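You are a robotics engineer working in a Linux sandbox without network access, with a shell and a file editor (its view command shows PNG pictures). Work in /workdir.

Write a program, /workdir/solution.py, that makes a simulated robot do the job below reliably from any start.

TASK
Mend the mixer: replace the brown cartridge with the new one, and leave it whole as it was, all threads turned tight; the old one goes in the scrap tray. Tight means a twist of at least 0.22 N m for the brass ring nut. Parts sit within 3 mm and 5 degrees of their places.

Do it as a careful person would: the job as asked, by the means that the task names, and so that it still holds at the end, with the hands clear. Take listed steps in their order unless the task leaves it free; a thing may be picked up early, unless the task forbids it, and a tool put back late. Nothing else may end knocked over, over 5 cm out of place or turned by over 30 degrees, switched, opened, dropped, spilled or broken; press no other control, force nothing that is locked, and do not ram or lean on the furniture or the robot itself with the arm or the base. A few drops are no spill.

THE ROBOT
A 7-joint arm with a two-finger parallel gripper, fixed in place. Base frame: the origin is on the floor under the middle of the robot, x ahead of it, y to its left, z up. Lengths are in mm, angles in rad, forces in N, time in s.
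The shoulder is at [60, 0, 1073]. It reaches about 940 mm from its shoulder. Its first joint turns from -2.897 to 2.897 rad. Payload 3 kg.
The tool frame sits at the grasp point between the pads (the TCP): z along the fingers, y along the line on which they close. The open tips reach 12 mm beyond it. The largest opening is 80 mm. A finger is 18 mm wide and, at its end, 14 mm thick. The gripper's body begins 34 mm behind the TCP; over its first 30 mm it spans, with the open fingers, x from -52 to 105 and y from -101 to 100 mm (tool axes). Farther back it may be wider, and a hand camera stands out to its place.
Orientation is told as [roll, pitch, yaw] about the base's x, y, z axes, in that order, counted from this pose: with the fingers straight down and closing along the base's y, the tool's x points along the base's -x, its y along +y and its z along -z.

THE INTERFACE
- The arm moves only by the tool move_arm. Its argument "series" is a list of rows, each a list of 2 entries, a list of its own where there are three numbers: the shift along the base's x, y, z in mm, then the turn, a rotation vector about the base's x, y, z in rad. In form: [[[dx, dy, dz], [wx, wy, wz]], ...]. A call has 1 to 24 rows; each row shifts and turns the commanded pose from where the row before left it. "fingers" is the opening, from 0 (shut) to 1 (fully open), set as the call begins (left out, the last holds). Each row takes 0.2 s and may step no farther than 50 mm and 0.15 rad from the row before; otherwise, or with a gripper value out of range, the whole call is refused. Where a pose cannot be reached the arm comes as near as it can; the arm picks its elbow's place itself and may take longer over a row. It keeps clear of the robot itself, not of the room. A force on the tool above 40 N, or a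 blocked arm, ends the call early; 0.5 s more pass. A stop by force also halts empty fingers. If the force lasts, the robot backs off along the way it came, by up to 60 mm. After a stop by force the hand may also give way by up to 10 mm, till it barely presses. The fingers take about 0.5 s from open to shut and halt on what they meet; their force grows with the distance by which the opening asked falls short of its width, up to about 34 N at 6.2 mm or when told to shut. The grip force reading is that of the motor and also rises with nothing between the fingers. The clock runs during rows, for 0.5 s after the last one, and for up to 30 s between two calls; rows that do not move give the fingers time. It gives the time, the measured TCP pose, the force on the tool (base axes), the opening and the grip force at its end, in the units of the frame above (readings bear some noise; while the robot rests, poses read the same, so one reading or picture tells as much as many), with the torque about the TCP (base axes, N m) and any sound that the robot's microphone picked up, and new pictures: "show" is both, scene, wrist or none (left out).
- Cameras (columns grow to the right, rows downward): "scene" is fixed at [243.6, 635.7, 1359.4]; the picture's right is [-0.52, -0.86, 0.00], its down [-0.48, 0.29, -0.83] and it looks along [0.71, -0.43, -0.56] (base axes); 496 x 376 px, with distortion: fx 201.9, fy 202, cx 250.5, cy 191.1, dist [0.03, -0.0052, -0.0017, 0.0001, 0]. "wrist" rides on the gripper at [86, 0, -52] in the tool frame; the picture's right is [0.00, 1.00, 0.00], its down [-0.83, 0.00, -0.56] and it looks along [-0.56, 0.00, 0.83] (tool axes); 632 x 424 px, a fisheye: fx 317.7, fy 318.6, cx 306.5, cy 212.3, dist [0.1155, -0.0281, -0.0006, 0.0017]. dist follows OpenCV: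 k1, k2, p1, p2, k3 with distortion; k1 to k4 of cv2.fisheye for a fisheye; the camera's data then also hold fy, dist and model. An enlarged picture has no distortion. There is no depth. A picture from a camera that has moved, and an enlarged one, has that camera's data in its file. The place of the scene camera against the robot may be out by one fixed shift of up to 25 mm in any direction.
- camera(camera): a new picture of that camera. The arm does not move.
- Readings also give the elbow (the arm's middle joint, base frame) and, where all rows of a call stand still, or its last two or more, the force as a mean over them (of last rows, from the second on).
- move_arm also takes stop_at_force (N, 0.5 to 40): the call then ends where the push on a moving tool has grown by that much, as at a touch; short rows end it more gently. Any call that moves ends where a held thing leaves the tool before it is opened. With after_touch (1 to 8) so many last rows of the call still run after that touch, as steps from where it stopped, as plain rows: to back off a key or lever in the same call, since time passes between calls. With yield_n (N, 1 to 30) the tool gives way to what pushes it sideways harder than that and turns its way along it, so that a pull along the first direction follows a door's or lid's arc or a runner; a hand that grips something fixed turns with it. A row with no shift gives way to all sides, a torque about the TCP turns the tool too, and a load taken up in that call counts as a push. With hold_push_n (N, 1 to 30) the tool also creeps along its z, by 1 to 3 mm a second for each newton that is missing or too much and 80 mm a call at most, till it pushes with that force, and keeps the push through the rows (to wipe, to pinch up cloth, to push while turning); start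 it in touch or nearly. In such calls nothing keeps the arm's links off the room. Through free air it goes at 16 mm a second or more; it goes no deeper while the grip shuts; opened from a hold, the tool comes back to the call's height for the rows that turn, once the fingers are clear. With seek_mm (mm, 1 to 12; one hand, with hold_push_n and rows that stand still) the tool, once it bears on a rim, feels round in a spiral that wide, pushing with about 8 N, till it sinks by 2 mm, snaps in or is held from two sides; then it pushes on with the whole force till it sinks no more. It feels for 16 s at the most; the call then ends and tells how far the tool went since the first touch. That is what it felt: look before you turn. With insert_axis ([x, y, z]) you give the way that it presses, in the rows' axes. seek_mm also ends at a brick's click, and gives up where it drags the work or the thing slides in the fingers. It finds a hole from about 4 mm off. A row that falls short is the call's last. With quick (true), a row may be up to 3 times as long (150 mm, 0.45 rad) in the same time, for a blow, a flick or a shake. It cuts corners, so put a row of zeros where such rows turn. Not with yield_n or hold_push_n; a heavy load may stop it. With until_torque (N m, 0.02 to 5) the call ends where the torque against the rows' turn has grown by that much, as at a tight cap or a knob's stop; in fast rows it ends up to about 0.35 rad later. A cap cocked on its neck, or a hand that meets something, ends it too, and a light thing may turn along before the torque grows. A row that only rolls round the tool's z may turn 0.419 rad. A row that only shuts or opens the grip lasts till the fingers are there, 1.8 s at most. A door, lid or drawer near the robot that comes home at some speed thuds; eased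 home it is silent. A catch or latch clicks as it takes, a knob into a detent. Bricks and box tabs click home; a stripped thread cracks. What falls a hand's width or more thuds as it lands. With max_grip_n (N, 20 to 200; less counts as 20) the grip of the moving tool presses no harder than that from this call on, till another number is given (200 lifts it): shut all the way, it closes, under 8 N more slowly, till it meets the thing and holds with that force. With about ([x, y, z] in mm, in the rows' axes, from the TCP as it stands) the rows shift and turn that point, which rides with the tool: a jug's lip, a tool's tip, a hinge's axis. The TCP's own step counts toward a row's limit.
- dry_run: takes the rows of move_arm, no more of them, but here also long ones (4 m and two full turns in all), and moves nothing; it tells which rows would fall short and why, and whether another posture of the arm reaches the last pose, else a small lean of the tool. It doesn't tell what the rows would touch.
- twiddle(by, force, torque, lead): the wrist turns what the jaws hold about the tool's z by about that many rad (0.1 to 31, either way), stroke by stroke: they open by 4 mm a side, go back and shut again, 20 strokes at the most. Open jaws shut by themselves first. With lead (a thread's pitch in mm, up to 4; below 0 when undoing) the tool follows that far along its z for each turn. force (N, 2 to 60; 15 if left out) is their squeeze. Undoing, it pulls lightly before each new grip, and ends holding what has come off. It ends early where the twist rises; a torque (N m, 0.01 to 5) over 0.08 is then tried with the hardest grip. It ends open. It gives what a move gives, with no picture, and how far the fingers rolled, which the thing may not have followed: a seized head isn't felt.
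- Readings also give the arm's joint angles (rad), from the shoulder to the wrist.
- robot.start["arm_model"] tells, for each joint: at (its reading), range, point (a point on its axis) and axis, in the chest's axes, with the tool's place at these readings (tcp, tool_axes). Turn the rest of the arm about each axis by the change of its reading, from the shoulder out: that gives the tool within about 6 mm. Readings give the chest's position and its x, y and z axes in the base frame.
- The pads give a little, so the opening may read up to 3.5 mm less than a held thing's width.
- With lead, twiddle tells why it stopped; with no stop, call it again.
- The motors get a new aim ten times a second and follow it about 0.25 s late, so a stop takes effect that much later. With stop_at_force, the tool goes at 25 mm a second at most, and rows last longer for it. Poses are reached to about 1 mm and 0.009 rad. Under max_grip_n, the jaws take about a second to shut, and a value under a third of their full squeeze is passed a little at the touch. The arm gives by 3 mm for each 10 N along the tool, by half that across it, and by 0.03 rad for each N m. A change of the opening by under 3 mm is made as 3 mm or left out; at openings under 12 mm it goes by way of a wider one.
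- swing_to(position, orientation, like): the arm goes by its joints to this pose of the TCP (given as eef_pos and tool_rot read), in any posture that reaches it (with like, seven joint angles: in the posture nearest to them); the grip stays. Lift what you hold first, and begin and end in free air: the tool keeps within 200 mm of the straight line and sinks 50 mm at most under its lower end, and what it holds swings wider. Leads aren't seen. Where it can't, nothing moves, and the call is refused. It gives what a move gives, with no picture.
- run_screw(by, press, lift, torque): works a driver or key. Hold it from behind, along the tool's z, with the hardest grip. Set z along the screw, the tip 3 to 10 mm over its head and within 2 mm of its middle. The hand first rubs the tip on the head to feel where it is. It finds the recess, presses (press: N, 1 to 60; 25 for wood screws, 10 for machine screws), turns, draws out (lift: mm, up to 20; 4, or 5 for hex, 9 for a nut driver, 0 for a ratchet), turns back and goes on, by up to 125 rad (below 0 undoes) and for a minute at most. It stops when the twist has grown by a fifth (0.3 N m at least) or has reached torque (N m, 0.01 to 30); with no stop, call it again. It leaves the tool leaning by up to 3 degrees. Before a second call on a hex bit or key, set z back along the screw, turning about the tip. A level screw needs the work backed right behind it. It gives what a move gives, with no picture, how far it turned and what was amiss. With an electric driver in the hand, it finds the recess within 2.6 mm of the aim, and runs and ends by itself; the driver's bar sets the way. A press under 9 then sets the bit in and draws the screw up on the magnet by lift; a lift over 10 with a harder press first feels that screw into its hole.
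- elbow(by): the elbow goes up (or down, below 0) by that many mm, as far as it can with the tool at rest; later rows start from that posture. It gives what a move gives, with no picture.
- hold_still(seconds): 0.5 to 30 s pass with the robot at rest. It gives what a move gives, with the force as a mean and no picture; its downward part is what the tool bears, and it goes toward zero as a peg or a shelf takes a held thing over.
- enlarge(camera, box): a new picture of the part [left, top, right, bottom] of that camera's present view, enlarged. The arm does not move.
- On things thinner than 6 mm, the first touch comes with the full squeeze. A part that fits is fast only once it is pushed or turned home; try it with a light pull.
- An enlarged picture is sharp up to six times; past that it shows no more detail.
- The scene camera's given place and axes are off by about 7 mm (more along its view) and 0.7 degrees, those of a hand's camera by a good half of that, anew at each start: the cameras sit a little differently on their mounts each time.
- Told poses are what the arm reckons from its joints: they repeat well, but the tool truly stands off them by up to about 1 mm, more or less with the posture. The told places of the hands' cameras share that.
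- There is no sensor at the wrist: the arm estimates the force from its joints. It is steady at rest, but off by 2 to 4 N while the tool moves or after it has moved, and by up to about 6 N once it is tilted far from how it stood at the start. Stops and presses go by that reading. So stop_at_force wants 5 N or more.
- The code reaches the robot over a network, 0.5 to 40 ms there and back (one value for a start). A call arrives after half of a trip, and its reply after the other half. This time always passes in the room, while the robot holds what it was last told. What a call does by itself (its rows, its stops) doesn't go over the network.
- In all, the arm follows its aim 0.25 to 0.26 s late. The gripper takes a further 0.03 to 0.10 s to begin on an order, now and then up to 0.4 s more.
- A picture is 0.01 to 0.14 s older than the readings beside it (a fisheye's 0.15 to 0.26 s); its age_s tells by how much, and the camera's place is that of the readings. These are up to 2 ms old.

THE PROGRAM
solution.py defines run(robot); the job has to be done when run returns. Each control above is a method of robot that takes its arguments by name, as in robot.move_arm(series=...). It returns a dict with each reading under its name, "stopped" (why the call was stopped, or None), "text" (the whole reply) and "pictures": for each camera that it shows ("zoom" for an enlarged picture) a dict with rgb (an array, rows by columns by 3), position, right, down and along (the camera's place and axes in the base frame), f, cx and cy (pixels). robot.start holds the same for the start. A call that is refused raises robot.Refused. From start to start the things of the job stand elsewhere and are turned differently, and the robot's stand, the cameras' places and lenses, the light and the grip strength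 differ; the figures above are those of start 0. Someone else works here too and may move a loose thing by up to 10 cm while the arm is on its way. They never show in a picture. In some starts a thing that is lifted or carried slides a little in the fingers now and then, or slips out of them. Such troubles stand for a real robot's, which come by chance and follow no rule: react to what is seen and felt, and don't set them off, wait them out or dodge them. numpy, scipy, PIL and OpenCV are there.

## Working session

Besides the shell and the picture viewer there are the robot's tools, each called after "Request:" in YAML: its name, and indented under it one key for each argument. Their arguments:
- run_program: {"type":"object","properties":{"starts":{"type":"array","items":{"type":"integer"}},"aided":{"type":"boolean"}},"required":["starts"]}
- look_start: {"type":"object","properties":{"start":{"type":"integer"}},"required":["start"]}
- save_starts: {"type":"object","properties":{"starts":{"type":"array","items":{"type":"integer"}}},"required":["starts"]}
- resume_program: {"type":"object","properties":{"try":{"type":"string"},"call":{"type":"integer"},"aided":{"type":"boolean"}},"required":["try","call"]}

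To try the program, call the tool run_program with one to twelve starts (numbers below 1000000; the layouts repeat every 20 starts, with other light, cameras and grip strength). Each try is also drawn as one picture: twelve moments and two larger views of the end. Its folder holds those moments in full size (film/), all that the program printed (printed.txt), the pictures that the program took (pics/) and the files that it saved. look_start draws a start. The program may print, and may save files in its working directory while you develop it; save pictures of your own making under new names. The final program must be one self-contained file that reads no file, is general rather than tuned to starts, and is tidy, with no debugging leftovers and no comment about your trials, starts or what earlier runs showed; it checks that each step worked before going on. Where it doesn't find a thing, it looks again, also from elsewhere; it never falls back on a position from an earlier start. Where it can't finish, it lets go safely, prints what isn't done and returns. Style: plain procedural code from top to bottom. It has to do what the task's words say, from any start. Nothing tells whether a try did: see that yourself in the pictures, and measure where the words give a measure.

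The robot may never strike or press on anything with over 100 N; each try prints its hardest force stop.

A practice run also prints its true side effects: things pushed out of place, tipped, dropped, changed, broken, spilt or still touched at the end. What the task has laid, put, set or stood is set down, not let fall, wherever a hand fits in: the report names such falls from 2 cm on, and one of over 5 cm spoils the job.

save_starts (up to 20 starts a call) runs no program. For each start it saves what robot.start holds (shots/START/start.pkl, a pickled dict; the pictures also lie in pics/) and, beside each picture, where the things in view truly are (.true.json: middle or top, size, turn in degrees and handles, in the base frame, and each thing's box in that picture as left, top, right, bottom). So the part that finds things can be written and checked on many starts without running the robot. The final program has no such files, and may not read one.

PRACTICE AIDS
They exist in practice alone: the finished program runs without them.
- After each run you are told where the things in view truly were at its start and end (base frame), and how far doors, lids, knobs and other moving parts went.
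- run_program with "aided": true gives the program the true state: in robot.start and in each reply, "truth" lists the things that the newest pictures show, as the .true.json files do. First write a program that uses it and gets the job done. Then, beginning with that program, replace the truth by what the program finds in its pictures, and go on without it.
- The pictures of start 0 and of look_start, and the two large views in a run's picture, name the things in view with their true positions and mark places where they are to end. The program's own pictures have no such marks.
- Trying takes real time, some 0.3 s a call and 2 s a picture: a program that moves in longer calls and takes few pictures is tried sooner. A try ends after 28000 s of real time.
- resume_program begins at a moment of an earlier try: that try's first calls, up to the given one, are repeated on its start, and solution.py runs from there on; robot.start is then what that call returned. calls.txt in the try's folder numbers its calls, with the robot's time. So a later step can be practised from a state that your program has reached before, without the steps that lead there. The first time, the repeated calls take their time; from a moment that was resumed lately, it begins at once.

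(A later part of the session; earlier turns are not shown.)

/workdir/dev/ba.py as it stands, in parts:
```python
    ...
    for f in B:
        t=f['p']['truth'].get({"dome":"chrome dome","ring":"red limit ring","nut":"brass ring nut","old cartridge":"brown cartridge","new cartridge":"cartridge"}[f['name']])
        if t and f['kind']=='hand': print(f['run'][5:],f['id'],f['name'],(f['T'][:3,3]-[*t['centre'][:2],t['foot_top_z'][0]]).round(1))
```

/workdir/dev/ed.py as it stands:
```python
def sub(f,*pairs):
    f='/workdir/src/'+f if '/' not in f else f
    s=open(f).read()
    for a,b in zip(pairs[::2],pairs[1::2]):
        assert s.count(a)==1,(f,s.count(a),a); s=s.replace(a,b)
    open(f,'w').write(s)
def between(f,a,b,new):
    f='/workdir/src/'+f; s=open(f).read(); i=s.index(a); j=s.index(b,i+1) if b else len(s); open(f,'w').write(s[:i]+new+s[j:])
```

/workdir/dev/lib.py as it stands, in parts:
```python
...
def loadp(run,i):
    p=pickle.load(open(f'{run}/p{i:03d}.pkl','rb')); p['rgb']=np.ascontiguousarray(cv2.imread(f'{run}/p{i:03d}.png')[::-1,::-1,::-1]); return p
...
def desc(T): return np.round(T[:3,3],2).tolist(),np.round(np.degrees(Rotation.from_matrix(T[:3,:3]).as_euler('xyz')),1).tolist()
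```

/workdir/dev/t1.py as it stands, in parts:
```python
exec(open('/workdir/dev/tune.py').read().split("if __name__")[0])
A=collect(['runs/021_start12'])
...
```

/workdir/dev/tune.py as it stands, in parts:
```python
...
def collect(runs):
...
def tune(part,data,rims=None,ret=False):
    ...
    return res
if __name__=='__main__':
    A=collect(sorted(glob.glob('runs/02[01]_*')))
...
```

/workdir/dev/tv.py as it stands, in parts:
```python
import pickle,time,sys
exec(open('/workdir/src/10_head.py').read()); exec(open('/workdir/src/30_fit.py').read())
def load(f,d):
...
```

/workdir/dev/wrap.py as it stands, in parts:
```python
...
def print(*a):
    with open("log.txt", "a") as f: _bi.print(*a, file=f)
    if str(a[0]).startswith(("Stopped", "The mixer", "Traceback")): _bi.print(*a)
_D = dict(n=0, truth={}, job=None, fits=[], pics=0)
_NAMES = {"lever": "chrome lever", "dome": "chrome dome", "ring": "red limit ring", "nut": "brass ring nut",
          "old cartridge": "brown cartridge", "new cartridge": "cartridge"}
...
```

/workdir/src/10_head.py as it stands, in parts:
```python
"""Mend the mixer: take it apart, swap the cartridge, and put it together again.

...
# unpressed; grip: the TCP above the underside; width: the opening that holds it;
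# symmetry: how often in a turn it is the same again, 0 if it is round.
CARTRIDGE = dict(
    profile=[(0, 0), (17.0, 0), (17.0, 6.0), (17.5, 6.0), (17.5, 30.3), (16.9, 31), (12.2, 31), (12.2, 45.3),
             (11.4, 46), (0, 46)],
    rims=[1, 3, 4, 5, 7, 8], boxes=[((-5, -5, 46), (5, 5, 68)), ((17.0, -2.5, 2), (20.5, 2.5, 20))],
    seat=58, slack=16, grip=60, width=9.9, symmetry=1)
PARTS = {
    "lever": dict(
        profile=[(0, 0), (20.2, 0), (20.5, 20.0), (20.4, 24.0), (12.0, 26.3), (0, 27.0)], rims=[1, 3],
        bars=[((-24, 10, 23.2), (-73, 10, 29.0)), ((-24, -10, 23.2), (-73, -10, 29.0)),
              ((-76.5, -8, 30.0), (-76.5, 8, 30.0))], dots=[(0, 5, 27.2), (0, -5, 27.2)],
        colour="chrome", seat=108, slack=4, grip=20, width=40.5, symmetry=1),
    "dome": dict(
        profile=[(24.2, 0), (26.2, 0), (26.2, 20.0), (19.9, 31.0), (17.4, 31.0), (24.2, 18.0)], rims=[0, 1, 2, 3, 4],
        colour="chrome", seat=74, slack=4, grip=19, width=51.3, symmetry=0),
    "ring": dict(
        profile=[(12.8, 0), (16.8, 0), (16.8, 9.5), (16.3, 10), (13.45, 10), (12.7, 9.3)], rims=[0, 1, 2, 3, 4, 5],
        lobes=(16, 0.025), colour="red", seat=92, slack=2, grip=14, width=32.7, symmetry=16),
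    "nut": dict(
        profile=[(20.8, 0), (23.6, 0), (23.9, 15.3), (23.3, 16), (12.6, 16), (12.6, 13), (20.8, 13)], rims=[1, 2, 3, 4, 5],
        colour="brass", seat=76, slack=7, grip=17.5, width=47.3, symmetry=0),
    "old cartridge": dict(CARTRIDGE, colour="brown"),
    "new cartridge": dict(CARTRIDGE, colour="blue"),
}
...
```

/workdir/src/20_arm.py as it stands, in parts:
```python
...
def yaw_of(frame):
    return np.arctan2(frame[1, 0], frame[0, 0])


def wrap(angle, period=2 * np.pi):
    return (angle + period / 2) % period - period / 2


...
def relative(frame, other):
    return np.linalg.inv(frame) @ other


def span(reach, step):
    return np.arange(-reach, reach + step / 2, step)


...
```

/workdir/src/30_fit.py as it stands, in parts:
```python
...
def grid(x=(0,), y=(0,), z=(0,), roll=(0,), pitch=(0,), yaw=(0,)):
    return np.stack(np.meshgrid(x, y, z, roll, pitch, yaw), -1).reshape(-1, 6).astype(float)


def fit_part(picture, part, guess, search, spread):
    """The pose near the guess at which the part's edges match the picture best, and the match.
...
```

View /workdir/pics/m.png

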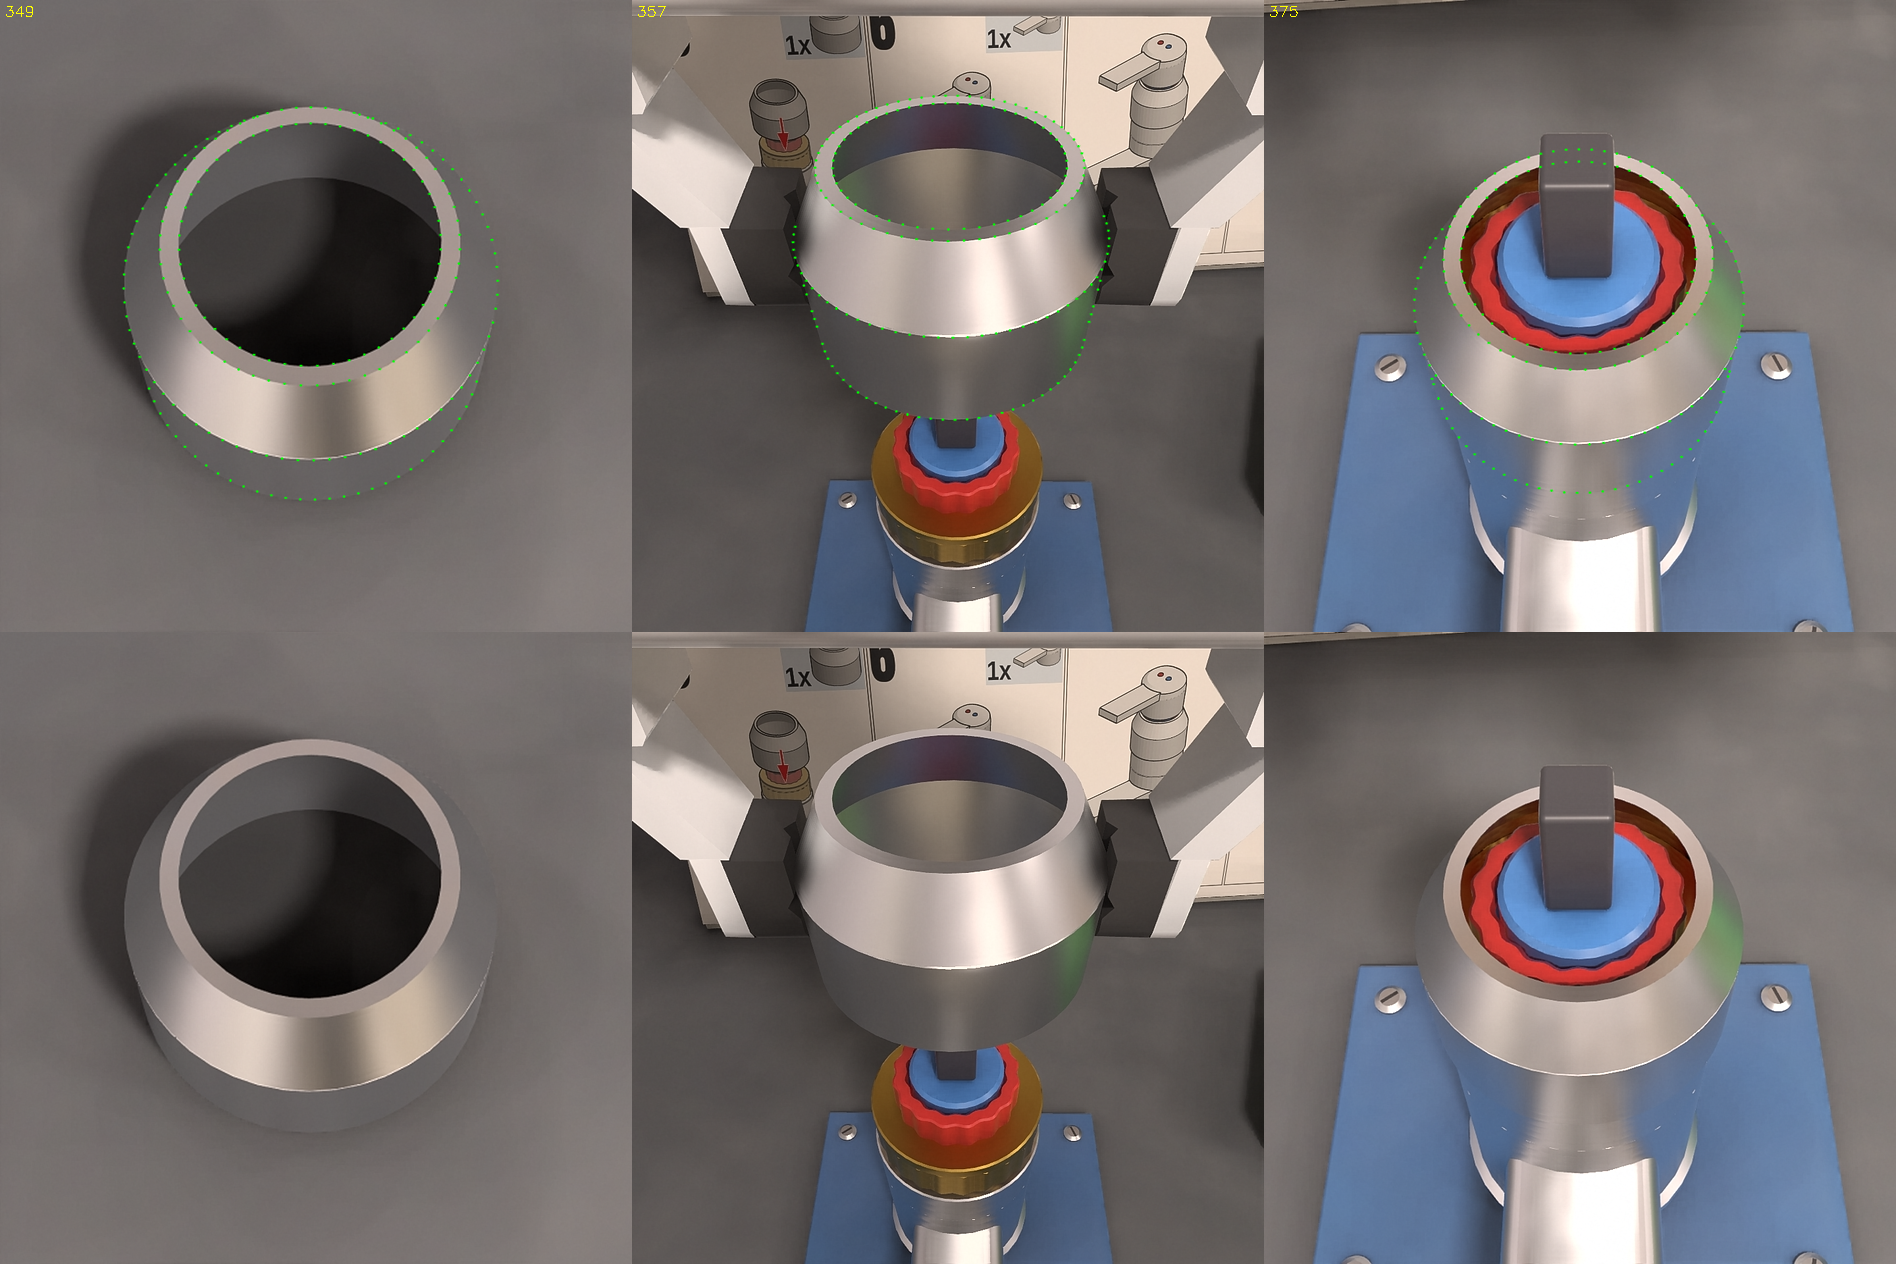

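```bash
cd /workdir && cat > dev/refit.py <<'E'
exec(open('/workdir/dev/tune.py').read().split("if __name__")[0])
from multiprocessing import Pool
NAMES={"lever":"chrome lever","dome":"chrome dome","ring":"red limit ring","nut":"brass ring nut","old cartridge":"brown cartridge","new cartridge":"cartridge"}
def one(f):
    cv2.setNumThreads(1)
    p=loadp(f['run'],f['id']); part=dict(PARTS[f['name']],boxes=[])
    if f['kind']=='mixer' and 'cartridge' in f['name']: part=dict(part,profile=[(0,26),(17.5,26)]+part['profile'][4:],rims=[2,3,5,6])
    s=f['search'].astype(float) if f['search'] is not None else grid(span(3,1),span(3,1))
    T,m=fit_part(p,part,f['guess'] if f['search'] is not None else f['place'],s,f['spread'])
    t=p['truth'].get(NAMES[f['name']]); err=None
    if t:
        c=np.array([*t['centre'][:2],t['foot_top_z'][0]],float); yaw=np.radians(t['yaw']+90)
        c[:2]+={"lever":28.3,"old cartridge":-1.5,"new cartridge":-1.5}.get(f['name'],0)*np.array([np.cos(yaw),np.sin(yaw)])
        err=np.r_[(T[:3,3]-c)@f['mixer'][:3,:3],np.degrees(wrap(yaw_of(T)-yaw,2*np.pi/(PARTS[f['name']]['symmetry'] or 1e9)))]
    return dict(f,place=T,match=m,rel=relative(f['mixer'],T),err=err,old=f['match'])
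def refit(A):
    with Pool(os.cpu_count()) as P: return P.map(one,A)
def report(R):
    for name in PARTS:
        for kind in ('mixer','hand','bench'):
            r=[f for f in R if f['name']==name and f['kind']==kind and f['err'] is not None and np.linalg.norm(f['err'][:3])<6]
            if r:
                e=np.array([f['err'] for f in r]); m=np.array([f['match'] for f in r]); pit=[desc(f['rel'])[1][1] for f in r]
                print(f"{name:14s}{kind:6s} n{len(r):3d} err",e.mean(0).round(2),e.std(0).round(2),'pitch',np.mean(pit).round(2),'match',m.min().round(2),m.mean().round(2),'was',np.mean([f['old'] for f in r]).round(2))
    for f in R:
        if f['err'] is None or np.linalg.norm(f['err'][:3])>=6: print('  off',f['run'][5:],f['id'],f['name'],f['kind'],desc(f['rel'])[0],round(f['match'],2))
if __name__=='__main__':
    R=refit(collect(sorted(sum((glob.glob(a) for a in sys.argv[1:]),[])))); report(R); pickle.dump(R,open('/tmp/R.pkl','wb'))
E
python - <<'E'
exec(open('dev/ed.py').read())
sub('10_head.py',
"""[(0, 0), (17.0, 0), (17.0, 6.0), (17.5, 6.0), (17.5, 30.3), (16.9, 31), (12.2, 31), (12.2, 45.3),
             (11.4, 46), (0, 46)]""","""[(0, 0), (17.2, 0.6), (17.2, 5.6), (17.6, 5.6), (17.5, 30.4), (17.0, 31.4), (12.5, 31.4), (12.5, 46.0),
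             (11.55, 47.1), (0, 47.1)]""",
"((-5, -5, 46), (5, 5, 68))","((-5, -5, 47), (5, 5, 69))",
"[(24.2, 0), (26.2, 0), (26.2, 20.0), (19.9, 31.0), (17.4, 31.0), (24.2, 18.0)], rims=[0, 1, 2, 3, 4]","[(24.5, 0.4), (26.3, 0.4), (26.55, 20.3), (20.4, 31.85), (17.8, 31.85), (24.5, 18.0)], rims=[1, 2, 3, 4]",
"[(12.8, 0), (16.8, 0), (16.8, 9.5), (16.3, 10), (13.45, 10), (12.7, 9.3)], rims=[0, 1, 2, 3, 4, 5]","[(13.3, 0.5), (16.6, 0.5), (16.6, 10.1), (13.3, 10.6)], rims=[1, 2, 3]",
"[(20.8, 0), (23.6, 0), (23.9, 15.3), (23.3, 16), (12.6, 16), (12.6, 13), (20.8, 13)], rims=[1, 2, 3, 4, 5]","[(20.8, 0.7), (23.8, 0.7), (24.0, 16.0), (23.5, 16.7), (12.95, 16.7), (12.95, 13.5), (20.8, 13.5)], rims=[1, 2, 3, 4]")
E
nproc; export OMP_NUM_THREADS=1 OPENBLAS_NUM_THREADS=1; time python dev/refit.py 'runs/021_*'
```

```text
2
lever         mixer  n  1 err [ 0.31  0.2  -0.04 -0.52] [0. 0. 0. 0.] pitch -0.1 match 0.6 0.6 was 0.6
lever         hand   n  5 err [ 0.57  0.42 -0.07  0.71] [0.6  0.61 0.33 0.72] pitch -0.36 match 0.38 0.45 was 0.44
lever         bench  n  1 err [ 0.05  0.12 -0.17 -1.07] [0. 0. 0. 0.] pitch 0.0 match 0.59 0.59 was 0.59
dome          mixer  n 11 err [ 0.41  0.75  0.09 -0.  ] [0.21 0.26 0.14 0.  ] pitch -0.0 match 0.7 0.74 was 0.59
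dome          hand   n 15 err [ 0.54  0.51  0.11 -0.  ] [0.57 0.62 0.4  0.  ] pitch -0.02 match 0.6 0.72 was 0.65
dome          bench  n  5 err [ 0.61  0.46 -0.15 -0.  ] [0.51 0.36 0.02 0.  ] pitch 0.0 match 0.78 0.82 was 0.41
ring          mixer  n  7 err [ 0.74  0.18 -0.26  0.26] [0.25 0.7  0.21 0.26] pitch -0.09 match 0.7 0.74 was 0.57
ring          hand   n  7 err [0.86 0.47 0.3  0.3 ] [0.34 0.42 0.32 0.49] pitch -0.46 match 0.57 0.66 was 0.63
ring          bench  n  3 err [ 0.77  0.58 -0.15 -0.07] [0.16 0.18 0.02 0.06] pitch 0.0 match 0.82 0.86 was 0.78
nut           mixer  n  4 err [0.29 0.65 0.26 0.  ] [0.26 0.39 0.36 0.  ] pitch 0.08 match 0.67 0.71 was 0.64
nut           hand   n  6 err [ 0.57  0.28  0.2  -0.  ] [0.79 0.49 0.39 0.  ] pitch 0.03 match 0.71 0.76 was 0.7
nut           bench  n  7 err [ 0.66 -0.   -0.06  0.  ] [0.5  0.52 0.14 0.  ] pitch 0.0 match 0.73 0.82 was 0.55
old cartridge hand   n  3 err [ 1.15  0.55 -0.1   0.15] [0.22 0.45 0.38 0.23] pitch -0.27 match 0.41 0.45 was 0.38
old cartridge bench  n  3 err [ 0.77  0.25 -0.15  0.66] [0.17 0.49 0.02 0.69] pitch 0.0 match 0.55 0.55 was 0.48
new cartridge mixer  n  6 err [0.02 0.31 0.37 0.08] [0.23 0.32 0.21 0.11] pitch 0.27 match 0.68 0.72 was 0.61
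new cartridge hand   n  6 err [ 0.3   0.98 -0.16 -0.02] [0.39 0.58 0.41 0.34] pitch -0.1 match 0.52 0.55 was 0.46
new cartridge bench  n 16 err [  0.58   0.44  -0.13 -49.85] [5.5000e-01 5.6000e-01 8.0000e-02 1.1527e+02] pitch 0.0 match 0.55 0.68 was 0.56
  off 021_start15 55 dome mixer [7.97, -0.15, 60.25] 0.49
  off 021_start15 58 dome bench [63.28, -1.82, 0.0] 0.23
  off 021_start15 198 nut bench [-96.28, 346.42, 0.0] 0.2
  off 021_start3 116 nut mixer [-5.31, 0.0, 85.78] 0.21
  off 021_start3 119 nut bench [56.25, -0.49, 0.0] 0.31
  off 021_start3 133 old cartridge mixer [-3.97, 0.28, 59.08] 0.27
  off 021_start3 142 old cartridge mixer [-4.27, 0.21, 59.04] 0.26
  off 021_start3 151 old cartridge mixer [-3.93, -0.07, 58.88] 0.26
  off 021_start3 160 old cartridge mixer [-4.39, 0.16, 58.91] 0.27
  off 021_start3 169 old cartridge mixer [-4.3, -0.13, 59.36] 0.27
real	0m28.352s
user	0m52.789s
sys	0m0.811s
```

```bash
cd /workdir && grep -v "^      #" runs/021_start3/log.txt | cut -c1-190 | sed -n '/take_off nut/,$p' | head -48; echo; grep -v "^      #" runs/021_start15/log.txt | cut -c1-190 | sed -n '/put_on nut/,/put_on ring/p' | head -20; grep -E "^      #(10[6-9]|11[0-4]|12[6-9]|13[01]) " runs/021_start3/log.txt | cut -c1-300
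```

```text
===== take_off nut
  grip(nut, <[0.0, 0.0, 93.5] [0.0, 0.0, -68.8]>) -> True [#72 cpu 0.0]
  unscrew_nut() -> True [#110 cpu 0.1]
  pick_up(nut) -> 0.00 [#112 cpu 0.1]
  choose_spot(nut) -> <[0.0, 380.0, 0.0] [0.0, 0.0, -0.0]> [#112 cpu 0.1]
  park(nut, 0.00) -> False [#113 cpu 0.2]
    fit p116 nut <[0.1, 0.2, 81.7] [-0.1, -0.3, 0.0]> match 0.17
  inspect(nut, <[0.0, 0.0, 76.0] [0.0, 0.0, -0.0]>) -> None [#116 cpu 0.5]
  part_candidates(., nut) -> (<[31.6, -1.9, 0.0] [0.0, 0.0, -0.0]>, <[-3.3, 396.4, -0.0] [0.0, 0.0, -0.0]>) [#118 cpu 0.0]
    fit p119 nut <[56.6, -0.5, 0.0] [0.0, 0.0, -0.0]> match 0.32
    share 0.17
  inspect(nut, <[31.6, -1.9, 0.0] [0.0, 0.0, -0.0]>) -> None TRUE [-4.2, 395.2, -0.2] yaw -40 tilt 0 [#119 cpu 0.4]
    fit p120 nut <[-3.4, 395.4, 0.0] [0.0, 0.0, -0.0]> match 0.57
    share 0.95
  inspect(nut, <[-3.3, 396.4, -0.0] [0.0, 0.0, -0.0]>) -> <[-3.4, 395.4, 0.0] [0.0, 0.0, -0.0]> TRUE [-4.2, 395.2, -0.2] yaw -40 tilt 0 [#120 cpu 0.3]
    fit p122 nut <[-3.7, 394.4, 0.0] [0.0, 0.0, -0.0]> match 0.59
    share 0.76
  inspect(nut, <[-3.4, 395.4, 0.0] [0.0, 0.0, -0.0]>) -> <[-3.7, 394.4, 0.0] [0.0, 0.0, -0.0]> TRUE [-4.2, 395.2, -0.2] yaw -40 tilt 0 [#122 cpu 0.4]
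  search_for(nut) -> <[-3.7, 394.4, 0.0] [0.0, 0.0, -0.0]> [#122 cpu 1.0]
  locate(nut) -> <[-3.7, 394.4, 0.0] [0.0, 0.0, -0.0]> TRUE [-4.2, 395.2, -0.2] yaw -40 tilt 0 [#122 cpu 1.5]
  take_off(nut) -> None [#122 cpu 1.8]
===== scrap old cartridge
  choose_grip(old cartridge, <[0.0, 0.0, 58.0] [0.0, 0.0, -0.0]>) -> <[0.0, 0.0, 118.0] [0.0, 0.0, -0.0]> [#122 cpu 0.0]
  grip(old cartridge, <[0.0, 0.0, 118.0] [0.0, 0.0, -0.0]>) -> True [#126 cpu 0.0]
  pick_up(old cartridge) -> 0.00 [#128 cpu 0.0]
  tray_in(.) -> (<[-30.4, -249.2, 0.0] [0.0, 0.0, -18.4]>, [55.76, 67.14]) [#130 cpu 0.0]
  find_tray() -> (<[-30.4, -249.2, 0.0] [0.0, 0.0, -18.4]>, [55.76, 67.14]) [#130 cpu 0.0]
    fit p133 old cartridge <[-2.2, -0.1, 52.8] [0.0, 0.0, 0.0]> match 0.25
    share 0.54
  inspect(old cartridge, <[0.0, 0.0, 58.0] [0.0, 0.0, -0.0]>) -> <[-2.2, -0.1, 52.8] [0.0, 0.0, 0.0]> TRUE [-22.0, -150.9, -0.2] yaw 6 tilt 0 [#133 cpu 0.4]
  locate(old cartridge) -> <[-2.2, -0.1, 52.8] [0.0, 0.0, 0.0]> TRUE [-22.0, -150.9, -0.2] yaw 6 tilt 0 [#133 cpu 0.4]
  choose_grip(old cartridge, <[-2.2, -0.1, 52.8] [0.0, 0.0, 0.0]>) -> <[-2.2, -0.1, 112.8] [0.0, 0.0, 0.0]> [#133 cpu 0.0]
  grip(old cartridge, <[-2.2, -0.1, 112.8] [0.0, 0.0, 0.0]>) -> False [#137 cpu 0.0]
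  pick_up(old cartridge) -> None [#139 cpu 0.0]
    fit p142 old cartridge <[-2.1, -0.1, 52.3] [0.0, 0.0, 0.0]> match 0.25
    share 0.51
  inspect(old cartridge, <[-2.2, -0.1, 52.8] [0.0, 0.0, 0.0]>) -> <[-2.1, -0.1, 52.3] [0.0, 0.0, 0.0]> TRUE [-22.0, -150.9, -0.2] yaw 6 tilt 0 [#142 cpu 0.5]
  locate(old cartridge) -> <[-2.1, -0.1, 52.3] [0.0, 0.0, 0.0]> TRUE [-22.0, -150.9, -0.2] yaw 6 tilt 0 [#142 cpu 0.5]
  choose_grip(old cartridge, <[-2.1, -0.1, 52.3] [0.0, 0.0, 0.0]>) -> <[-2.1, -0.1, 112.3] [0.0, 0.0, 0.0]> [#142 cpu 0.0]
  grip(old cartridge, <[-2.1, -0.1, 112.3] [0.0, 0.0, 0.0]>) -> False [#146 cpu 0.0]
  pick_up(old cartridge) -> None [#148 cpu 0.0]
    fit p151 old cartridge <[-0.1, 0.1, 48.8] [-0.1, -0.0, 0.0]> match 0.23
    share 0.51
  inspect(old cartridge, <[-2.1, -0.1, 52.3] [0.0, 0.0, 0.0]>) -> <[-0.1, 0.1, 48.8] [-0.1, -0.0, 0.0]> TRUE [-22.0, -150.9, -0.2] yaw 6 tilt 0 [#151 cpu 0.5]
  locate(old cartridge) -> <[-0.1, 0.1, 48.8] [-0.1, -0.0, 0.0]> TRUE [-22.0, -150.9, -0.2] yaw 6 tilt 0 [#151 cpu 0.6]
  choose_grip(old cartridge, <[-0.1, 0.1, 48.8] [-0.1, -0.0, 0.0]>) -> <[-0.1, 0.1, 108.8] [0.0, 0.0, 0.0]> [#151 cpu 0.0]
  grip(old cartridge, <[-0.1, 0.1, 108.8] [0.0, 0.0, 0.0]>) -> False [#155 cpu 0.0]
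  pick_up(old cartridge) -> None [#157 cpu 0.0]

===== put_on nut
    fit p187 nut <[-99.0, 360.4, 0.0] [0.0, 0.0, 0.0]> match 0.50
    share 0.71
  inspect(nut, <[-100.0, 360.0, 0.0] [0.0, 0.0, 0.0]>) -> <[-99.0, 360.4, 0.0] [0.0, 0.0, 0.0]> TRUE [-100.1, 359.8, 0.2] yaw -55 tilt 0 [#187 cpu 0.3]
  locate(nut) -> <[-99.0, 360.4, 0.0] [0.0, 0.0, 0.0]> TRUE [-100.1, 359.8, 0.2] yaw -55 tilt 0 [#187 cpu 0.4]
  choose_grip(nut, <[-99.0, 360.4, 0.0] [0.0, 0.0, 0.0]>) -> <[-99.0, 360.4, 17.5] [0.0, 0.0, 0.0]> [#187 cpu 0.0]
  grip(nut, <[-99.0, 360.4, 17.5] [0.0, 0.0, 0.0]>) -> True [#191 cpu 0.0]
  pick_up(nut) -> None [#195 cpu 0.0]
    fit p198 nut <[-96.0, 347.9, 0.0] [0.0, 0.0, 0.0]> match 0.20
  inspect(nut, <[-99.0, 360.4, 0.0] [0.0, 0.0, 0.0]>) -> None TRUE [-100.1, 339.8, 0.2] yaw -54 tilt 0 [#198 cpu 0.3]
  part_candidates(., nut) -> (<[-98.8, 339.2, 0.0] [0.0, 0.0, 0.0]>) [#200 cpu 0.0]
    fit p201 nut <[-98.8, 340.0, 0.0] [0.0, 0.0, 0.0]> match 0.59
    share 0.84
  inspect(nut, <[-98.8, 339.2, 0.0] [0.0, 0.0, 0.0]>) -> <[-98.8, 340.0, 0.0] [0.0, 0.0, 0.0]> TRUE [-100.1, 339.8, 0.2] yaw -54 tilt 0 [#201 cpu 0.4]
    fit p203 nut <[-98.9, 340.2, 0.0] [0.0, 0.0, 0.0]> match 0.49
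    share 0.68
  inspect(nut, <[-98.8, 340.0, 0.0] [0.0, 0.0, 0.0]>) -> <[-98.9, 340.2, 0.0] [0.0, 0.0, 0.0]> TRUE [-100.1, 339.8, 0.2] yaw -54 tilt 0 [#203 cpu 0.3]
  search_for(nut) -> <[-98.9, 340.2, 0.0] [0.0, 0.0, 0.0]> [#203 cpu 0.7]
  locate(nut) -> <[-98.9, 340.2, 0.0] [0.0, 0.0, 0.0]> TRUE [-100.1, 339.8, 0.2] yaw -54 tilt 0 [#203 cpu 1.0]
  choose_grip(nut, <[-98.9, 340.2, 0.0] [0.0, 0.0, 0.0]>) -> <[-98.9, 340.2, 17.5] [0.0, 0.0, 0.0]> [#203 cpu 0.0]
      #106 t211.2 d[-0.1, 0.1, -3.2] w-2.40  <[0.0, -0.0, 95.6] [0.3, 0.0, -68.5]> F [0.0, 1.5, 1.0] Tz -0.16 o 69.4 0.0  
      #107 t212.6 d[0, 0, 0] w0.00 {'fingers': 0.0} <[-0.4, -0.1, 95.5] [0.2, 0.1, -68.5]> F [0.3, 1.3, 0.9] Tz -0.18 o 47.3 42.3  
      #108 t213.5 d[0.0, 0.0, 3.5] w0.00  <[-0.4, -0.1, 95.5] [0.3, 0.1, -68.5]> F [2.8, 3.3, -7.8] Tz -0.18 o 47.3 42.4  
      #109 t218.9 d[-0.0, 0.0, 0.6] w2.40  <[-0.4, 0.9, 99.1] [0.1, 0.3, 68.9]> F [0.5, 0.3, -0.3] Tz -0.22 o 47.3 41.8  
      #110 t220.4 d[0.0, 0.0, 10.0] w0.00 {'stop_at_force': 10} <[-0.4, 0.8, 109.4] [0.1, 0.3, 68.7]> F [-0.1, 0.8, -0.6] Tz -0.23 o 47.3 42.7  
      #111 t222.9 d[0.0, 0.0, 28.0] w0.00  <[-0.4, 0.6, 137.5] [0.1, 0.3, 68.7]> F [0.3, 0.2, -0.3] Tz -0.17 o 47.3 41.9  
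      #112 t223.9 d[0.0, 0.0, 27.3] w0.00  <[-0.8, 0.3, 164.1] [0.1, 0.3, 68.7]> F [1.1, 0.3, 0.3] Tz -0.22 o 47.3 42.3  
      #113 t227.1 d[-268.4, 269.0, 0.0] w-1.20  <[0.1, 380.5, 164.2] [-0.3, 0.1, -0.1]> F [0.7, 0.9, 1.1] Tz -0.15 o 0.0 0.0 STOP stopped in row 13: the held thing left the tool; the commanded pose is now the measured on ['heard: thud']
      #114 t228.4 d[0, 0, 0] w0.00 {'fingers': 1.0} <[0.1, 380.5, 164.1] [-0.3, 0.1, -0.1]> F [0.6, 0.9, 0.9] Tz -0.17 o 79.9 0.0  
      #126 t246.5 d[0, 0, 0] w0.00 {'fingers': 0.0} <[0.4, 0.2, 118.4] [-0.1, -0.2, -0.0]> F [-0.1, 0.3, -0.2] Tz -0.04 o 9.9 42.5  
      #127 t249.0 d[0.0, 0.0, 28.0] w0.00  <[-0.1, -0.5, 147.8] [0.0, -0.2, 0.0]> F [0.2, 0.9, 0.5] Tz -0.2 o 9.9 42.0  
      #128 t249.7 d[0.0, 0.0, 19.0] w0.00  <[0.4, -0.1, 165.4] [-0.0, -0.1, -0.0]> F [2.9, 2.7, -0.8] Tz -0.12 o 9.9 41.7  
      #129 t251.5 d[117.3, -227.4, 15.0] w0.00  <[-61.0, -194.1, 177.3] [0.2, -0.2, 0.0]> F [1.2, -0.1, -0.8] Tz -0.06 o 0.0 30.5 STOP stopped in row 7: the held thing left the tool; the commanded pose is now the measured one ['heard: thud']
      #131 t252.9 d[0, 0, 0] w0.00 {'fingers': 1.0} <[-60.9, -194.3, 177.3] [0.2, -0.2, 0.0]> F [1.6, 0.5, -1.1] Tz -0.07 o 79.9 0.0  
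```

```bash
cd /workdir && ls runs/021_start15 | grep -v "^p[0-9]" | tr '\n' ' '; echo; grep -E "^      #(4[89]|5[0-3]|18[89]|19[0-6]) " runs/021_start15/log.txt | cut -c1-300; grep -E "^      #(11[0-9]|12[0-9]|13[0-3]) " runs/021_start14/log.txt | cut -c1-250;  grep -v "^      #" runs/021_start14/log.txt | cut -c1-190 | sed -n '/take_off nut/,/===== scrap/p'
```

```text
calls.txt film film.png fits.pkl job_126.pkl job_143.pkl job_184.pkl job_281.pkl job_29.pkl job_300.pkl job_325.pkl job_354.pkl job_41.pkl job_61.pkl job_76.pkl log.txt pics printed.txt solution.py 
      #48 t70.3 d[-260.0, 0.4, 0.0] w-0.00  <[0.2, 260.5, 166.0] [-0.1, 0.0, 0.4]> F [0.2, -0.5, -0.7] Tz 0.06 o 51.3 32.7  
      #50 t71.8 d[0.8, 1.0, -131.6] w-0.01  <[0.4, 259.7, 102.5] [-0.2, 0.3, -0.2]> F [-0.8, -1.3, 0.1] Tz 0.04 o 41.5 0.0 STOP stopped in row 3: the held thing left the tool; the commanded pose is now the measured one ['heard: thud']
      #51 t73.2 d[0, 0, 0] w0.00 {'fingers': 0.92} <[0.5, 259.7, 103.0] [-0.2, 0.2, -0.1]> F [-0.5, -1.0, 0.4] Tz 0.02 o 73.4 0.1  
      #52 t74.5 d[0.0, 0.0, 62.5] w0.00  <[-0.1, 260.0, 165.7] [-0.2, 0.2, -0.2]> F [-1.3, -1.1, -1.0] Tz -0.18 o 73.4 0.0  
      #53 t75.6 d[0, 0, 0] w0.00 {'fingers': 1.0} <[0.1, 260.0, 165.3] [-0.2, 0.2, -0.2]> F [-1.3, -1.0, -0.4] Tz -0.18 o 80.1 0.0  
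      #188 t330.2 d[0.6, 1.7, 0.4] w0.00 {'fingers': 0.87} <[-99.3, 360.0, 164.3] [-0.1, 0.0, -0.0]> F [0.0, -0.3, 0.0] Tz -0.16 o 69.5 0.0  
      #189 t332.1 d[-0.4, 0.4, -110.8] w0.00  <[-98.6, 360.3, 53.6] [-0.1, 0.0, -0.0]> F [-1.1, 0.8, 1.5] Tz -0.11 o 69.5 0.0  
      #190 t334.4 d[-0.1, -0.3, -36.1] w0.00 {'stop_at_force': 12} <[-98.6, 360.2, 17.6] [-0.1, 0.0, -0.0]> F [-0.5, 0.1, 0.1] Tz 0.04 o 69.5 0.0  
      #191 t335.8 d[0, 0, 0] w0.00 {'fingers': 0.0} <[-98.5, 360.2, 17.6] [-0.1, -0.1, -0.0]> F [-0.4, 0.5, 0.2] Tz 0.04 o 47.6 32.7  
      #192 t337.1 d[0.0, 0.0, 12.0] w0.00  <[-98.9, 359.8, 29.4] [-0.1, -0.1, -0.0]> F [-0.6, 0.0, -2.1] Tz -0.01 o 47.6 33.1  
      #193 t338.4 d[0.0, 0.0, 135.5] w0.00  <[-99.1, 360.2, 99.5] [-0.1, -0.2, -0.0]> F [0.2, 0.1, -1.4] Tz -0.11 o 0.0 22.4 STOP stopped in row 4: the held thing left the tool; the commanded pose is now the measured one 
      #194 t339.7 d[0, 0, 0] w0.00 {'fingers': 0.87} <[-99.2, 360.4, 99.5] [-0.1, -0.2, -0.0]> F [0.3, 0.1, -1.4] Tz -0.09 o 69.0 0.0  
      #195 t341.0 d[0.0, 0.0, 65.5] w0.00  <[-99.3, 360.5, 165.6] [0.0, -0.3, -0.0]> F [0.0, 0.4, -0.9] Tz -0.13 o 69.0 0.1  
      #196 t342.2 d[0, 0, 0] w0.00 {'fingers': 1.0} <[-99.3, 360.5, 164.9] [0.0, -0.2, -0.0]> F [0.2, 0.2, -0.4] Tz -0.13 o 80.1 0.1  
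      #110 t215.5 d[3.9, 0.8, 0.6] w2.40  <[-0.3, -0.5, 98.6] [0.4, -0.1, 68.9]> F [-9.4, 1.6, -1.9] Tz -0.21 o 46.9 33.5  
      #111 t216.6 d[0.0, 0.0, 10.0] w0.00 {'stop_at_force': 10} <[-0.3, -0.5, 98.6] [0.4, -0.1, 68.9]> F [-1.0, -0.7, 0.7] Tz -0.16 o 46.9 33.1 STOP stopped in row 3: the force on the tool changed by as much as was asked; the commanded pos 
      #112 t217.8 d[0, 0, 0] w0.00 {'fingers': 0.87} <[-0.3, -0.5, 98.7] [0.4, -0.1, 68.9]> F [0.3, -0.7, 0.9] Tz -0.15 o 68.6 0.2  
      #113 t222.5 d[-0.1, 0.5, -0.6] w-2.40  <[-0.4, -0.3, 98.9] [0.1, 0.2, -68.7]> F [0.3, 1.4, 0.2] Tz -0.17 o 68.6 0.1  
      #114 t223.8 d[0, 0, 0] w0.00 {'fingers': 0.0} <[-0.0, -0.2, 99.0] [0.1, 0.2, -68.7]> F [0.2, 1.5, 0.2] Tz -0.16 o 47.2 33.9  
      #115 t224.7 d[0.0, 0.0, 3.5] w0.00  <[-0.0, -0.2, 99.0] [0.1, 0.2, -68.7]> F [1.9, 2.2, -8.0] Tz -0.15 o 47.2 34.2  
      #116 t230.0 d[0.4, 0.7, 0.6] w2.40  <[0.1, -0.3, 102.4] [0.0, 0.0, 68.9]> F [-0.6, 0.0, -0.5] Tz -0.01 o 47.2 34.2  
      #117 t231.5 d[0.0, 0.0, 10.0] w0.00 {'stop_at_force': 10} <[-0.8, -0.5, 112.3] [0.0, 0.0, 68.9]> F [-0.6, 1.6, -0.4] Tz -0.17 o 47.2 33.5  
      #118 t234.0 d[0.0, 0.0, 28.0] w0.00  <[-0.9, -0.8, 140.8] [0.0, 0.0, 68.9]> F [0.0, -0.4, -0.3] Tz -0.14 o 47.2 34.6  
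      #119 t235.1 d[0.0, 0.0, 24.0] w0.00  <[-0.4, -0.5, 163.9] [-0.1, 0.0, 68.9]> F [0.4, -0.1, 0.3] Tz -0.1 o 0.0 18.3 STOP stopped in row 2: the held thing left the tool; the commanded pose is now the measured one 
      #120 t236.4 d[0, 0, 0] w0.00 {'fingers': 0.87} <[-0.3, -0.5, 163.9] [-0.1, 0.0, 68.9]> F [0.2, -0.2, 0.4] Tz -0.1 o 69.6 0.0  
      #121 t237.6 d[0, 0, 0] w0.00 {'fingers': 1.0} <[-0.3, -0.5, 163.9] [-0.1, 0.0, 68.9]> F [0.2, -0.2, 0.3] Tz -0.1 o 79.9 0.1  
      #122 t240.5 d[-0.1, 0.6, 1.1] w-1.20 {'fingers': 1.0} <[0.1, 0.7, 164.7] [-0.2, -0.1, 0.2]> F [-0.4, -1.3, 1.2] Tz -0.09 o 79.9 0.1  
      #124 t243.9 d[0.5, -0.6, 0.3] w-1.20 {'fingers': 0.87} <[-0.7, -0.4, 165.2] [0.3, 0.0, -68.8]> F [0.3, -0.6, 0.5] Tz -0.03 o 69.6 0.2  
      #125 t245.2 d[0.2, 0.7, -29.8] w0.00  <[0.1, -0.5, 135.1] [-0.2, 0.3, -68.7]> F [0.5, -0.8, 1.3] Tz -0.16 o 69.6 0.1  
      #126 t247.5 d[-0.4, 0.2, -35.7] w-0.00 {'stop_at_force': 12} <[-0.4, 0.3, 99.3] [0.0, -0.1, -68.8]> F [0.8, -0.5, 2.2] Tz 0.1 o 69.6 0.1  
      #127 t248.8 d[0, 0, 0] w0.00 {'fingers': 0.0} <[-0.3, 0.4, 99.3] [0.0, -0.1, -68.8]> F [0.8, -0.5, 2.2] Tz 0.12 o 47.2 34.5  
      #128 t249.8 d[0.0, 0.0, 3.5] w0.00  <[-0.3, 0.4, 102.8] [0.0, -0.1, -68.8]> F [1.0, -0.6, 0.0] Tz -0.14 o 47.2 33.8  
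      #129 t255.1 d[0.0, 0.0, 0.6] w2.40  <[-0.5, 0.3, 103.0] [0.1, -0.2, 68.9]> F [0.5, -0.7, -0.5] Tz -0.02 o 47.2 34.2  
      #130 t256.6 d[0.0, 0.0, 10.0] w0.00 {'stop_at_force': 10} <[-0.5, 0.7, 112.7] [0.1, -0.2, 68.7]> F [0.1, -0.1, -0.2] Tz -0.17 o 47.2 33.5  
      #131 t259.1 d[0.0, 0.0, 28.0] w0.00  <[-1.0, 0.5, 140.7] [0.1, -0.2, 68.8]> F [-0.7, -0.6, -0.7] Tz -0.18 o 47.2 33.7  
      #132 t260.0 d[0.0, 0.0, 23.4] w0.00  <[-0.7, 1.0, 164.1] [0.1, -0.2, 68.8]> F [-0.3, -1.1, -1.4] Tz -0.1 o 47.2 33.7  
      #133 t263.1 d[-283.4, 168.8, 0.0] w-1.20  <[-80.5, 321.0, 164.7] [0.1, 0.0, 0.0]> F [-0.4, -1.6, -0.2] Tz -0.2 o 47.2 34.0  
===== take_off nut
  grip(nut, <[0.0, -0.0, 93.5] [0.0, 0.0, -68.8]>) -> True [#72 cpu 0.0]
  unscrew_nut() -> True [#117 cpu 0.1]
  pick_up(nut) -> None [#120 cpu 0.1]
    fit p123 nut <[-0.1, -0.2, 82.0] [0.2, -0.2, -0.0]> match 0.65
    share 0.55
  inspect(nut, <[0.0, -0.0, 76.0] [0.0, 0.0, -0.0]>) -> <[-0.1, -0.2, 82.0] [0.2, -0.2, -0.0]> TRUE [-0.1, -1.0, 80.1] yaw 137 tilt 0 [#123 cpu 0.5]
  locate(nut) -> <[-0.1, -0.2, 82.0] [0.2, -0.2, -0.0]> TRUE [-0.1, -1.0, 80.1] yaw 137 tilt 0 [#123 cpu 0.5]
  grip(nut, <[0.0, -0.0, 99.5] [0.0, 0.0, -68.8]>) -> True [#127 cpu 0.0]
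  unscrew_nut() -> True [#130 cpu 0.0]
  pick_up(nut) -> 0.00 [#132 cpu 0.0]
  choose_spot(nut) -> <[-80.0, 320.0, 0.0] [0.0, 0.0, -0.0]> [#132 cpu 0.1]
    fit p134 nut <[-80.1, 320.7, 147.1] [-0.0, 0.1, 0.0]> match 0.72
  pose_in_hand(nut, 0.00) -> <[0.4, -0.4, -17.7] [-0.2, 0.1, -0.0]> TRUE [-79.0, 321.0, 146.1] yaw -154 tilt 0 [#134 cpu 0.5]
      world <[-80.1, 320.7, 147.1] [-0.0, 0.1, 0.0]>
  set_down(nut, <[-80.0, 320.0, 0.0] [0.0, 0.0, -0.0]>, <[0.4, -0.4, -17.7] [-0.2, 0.1, -0.0]>) -> True [#138 cpu 0.0]
  park(nut, 0.00) -> True [#138 cpu 0.7]
  take_off(nut) -> None [#138 cpu 1.3]
===== scrap old cartridge
```

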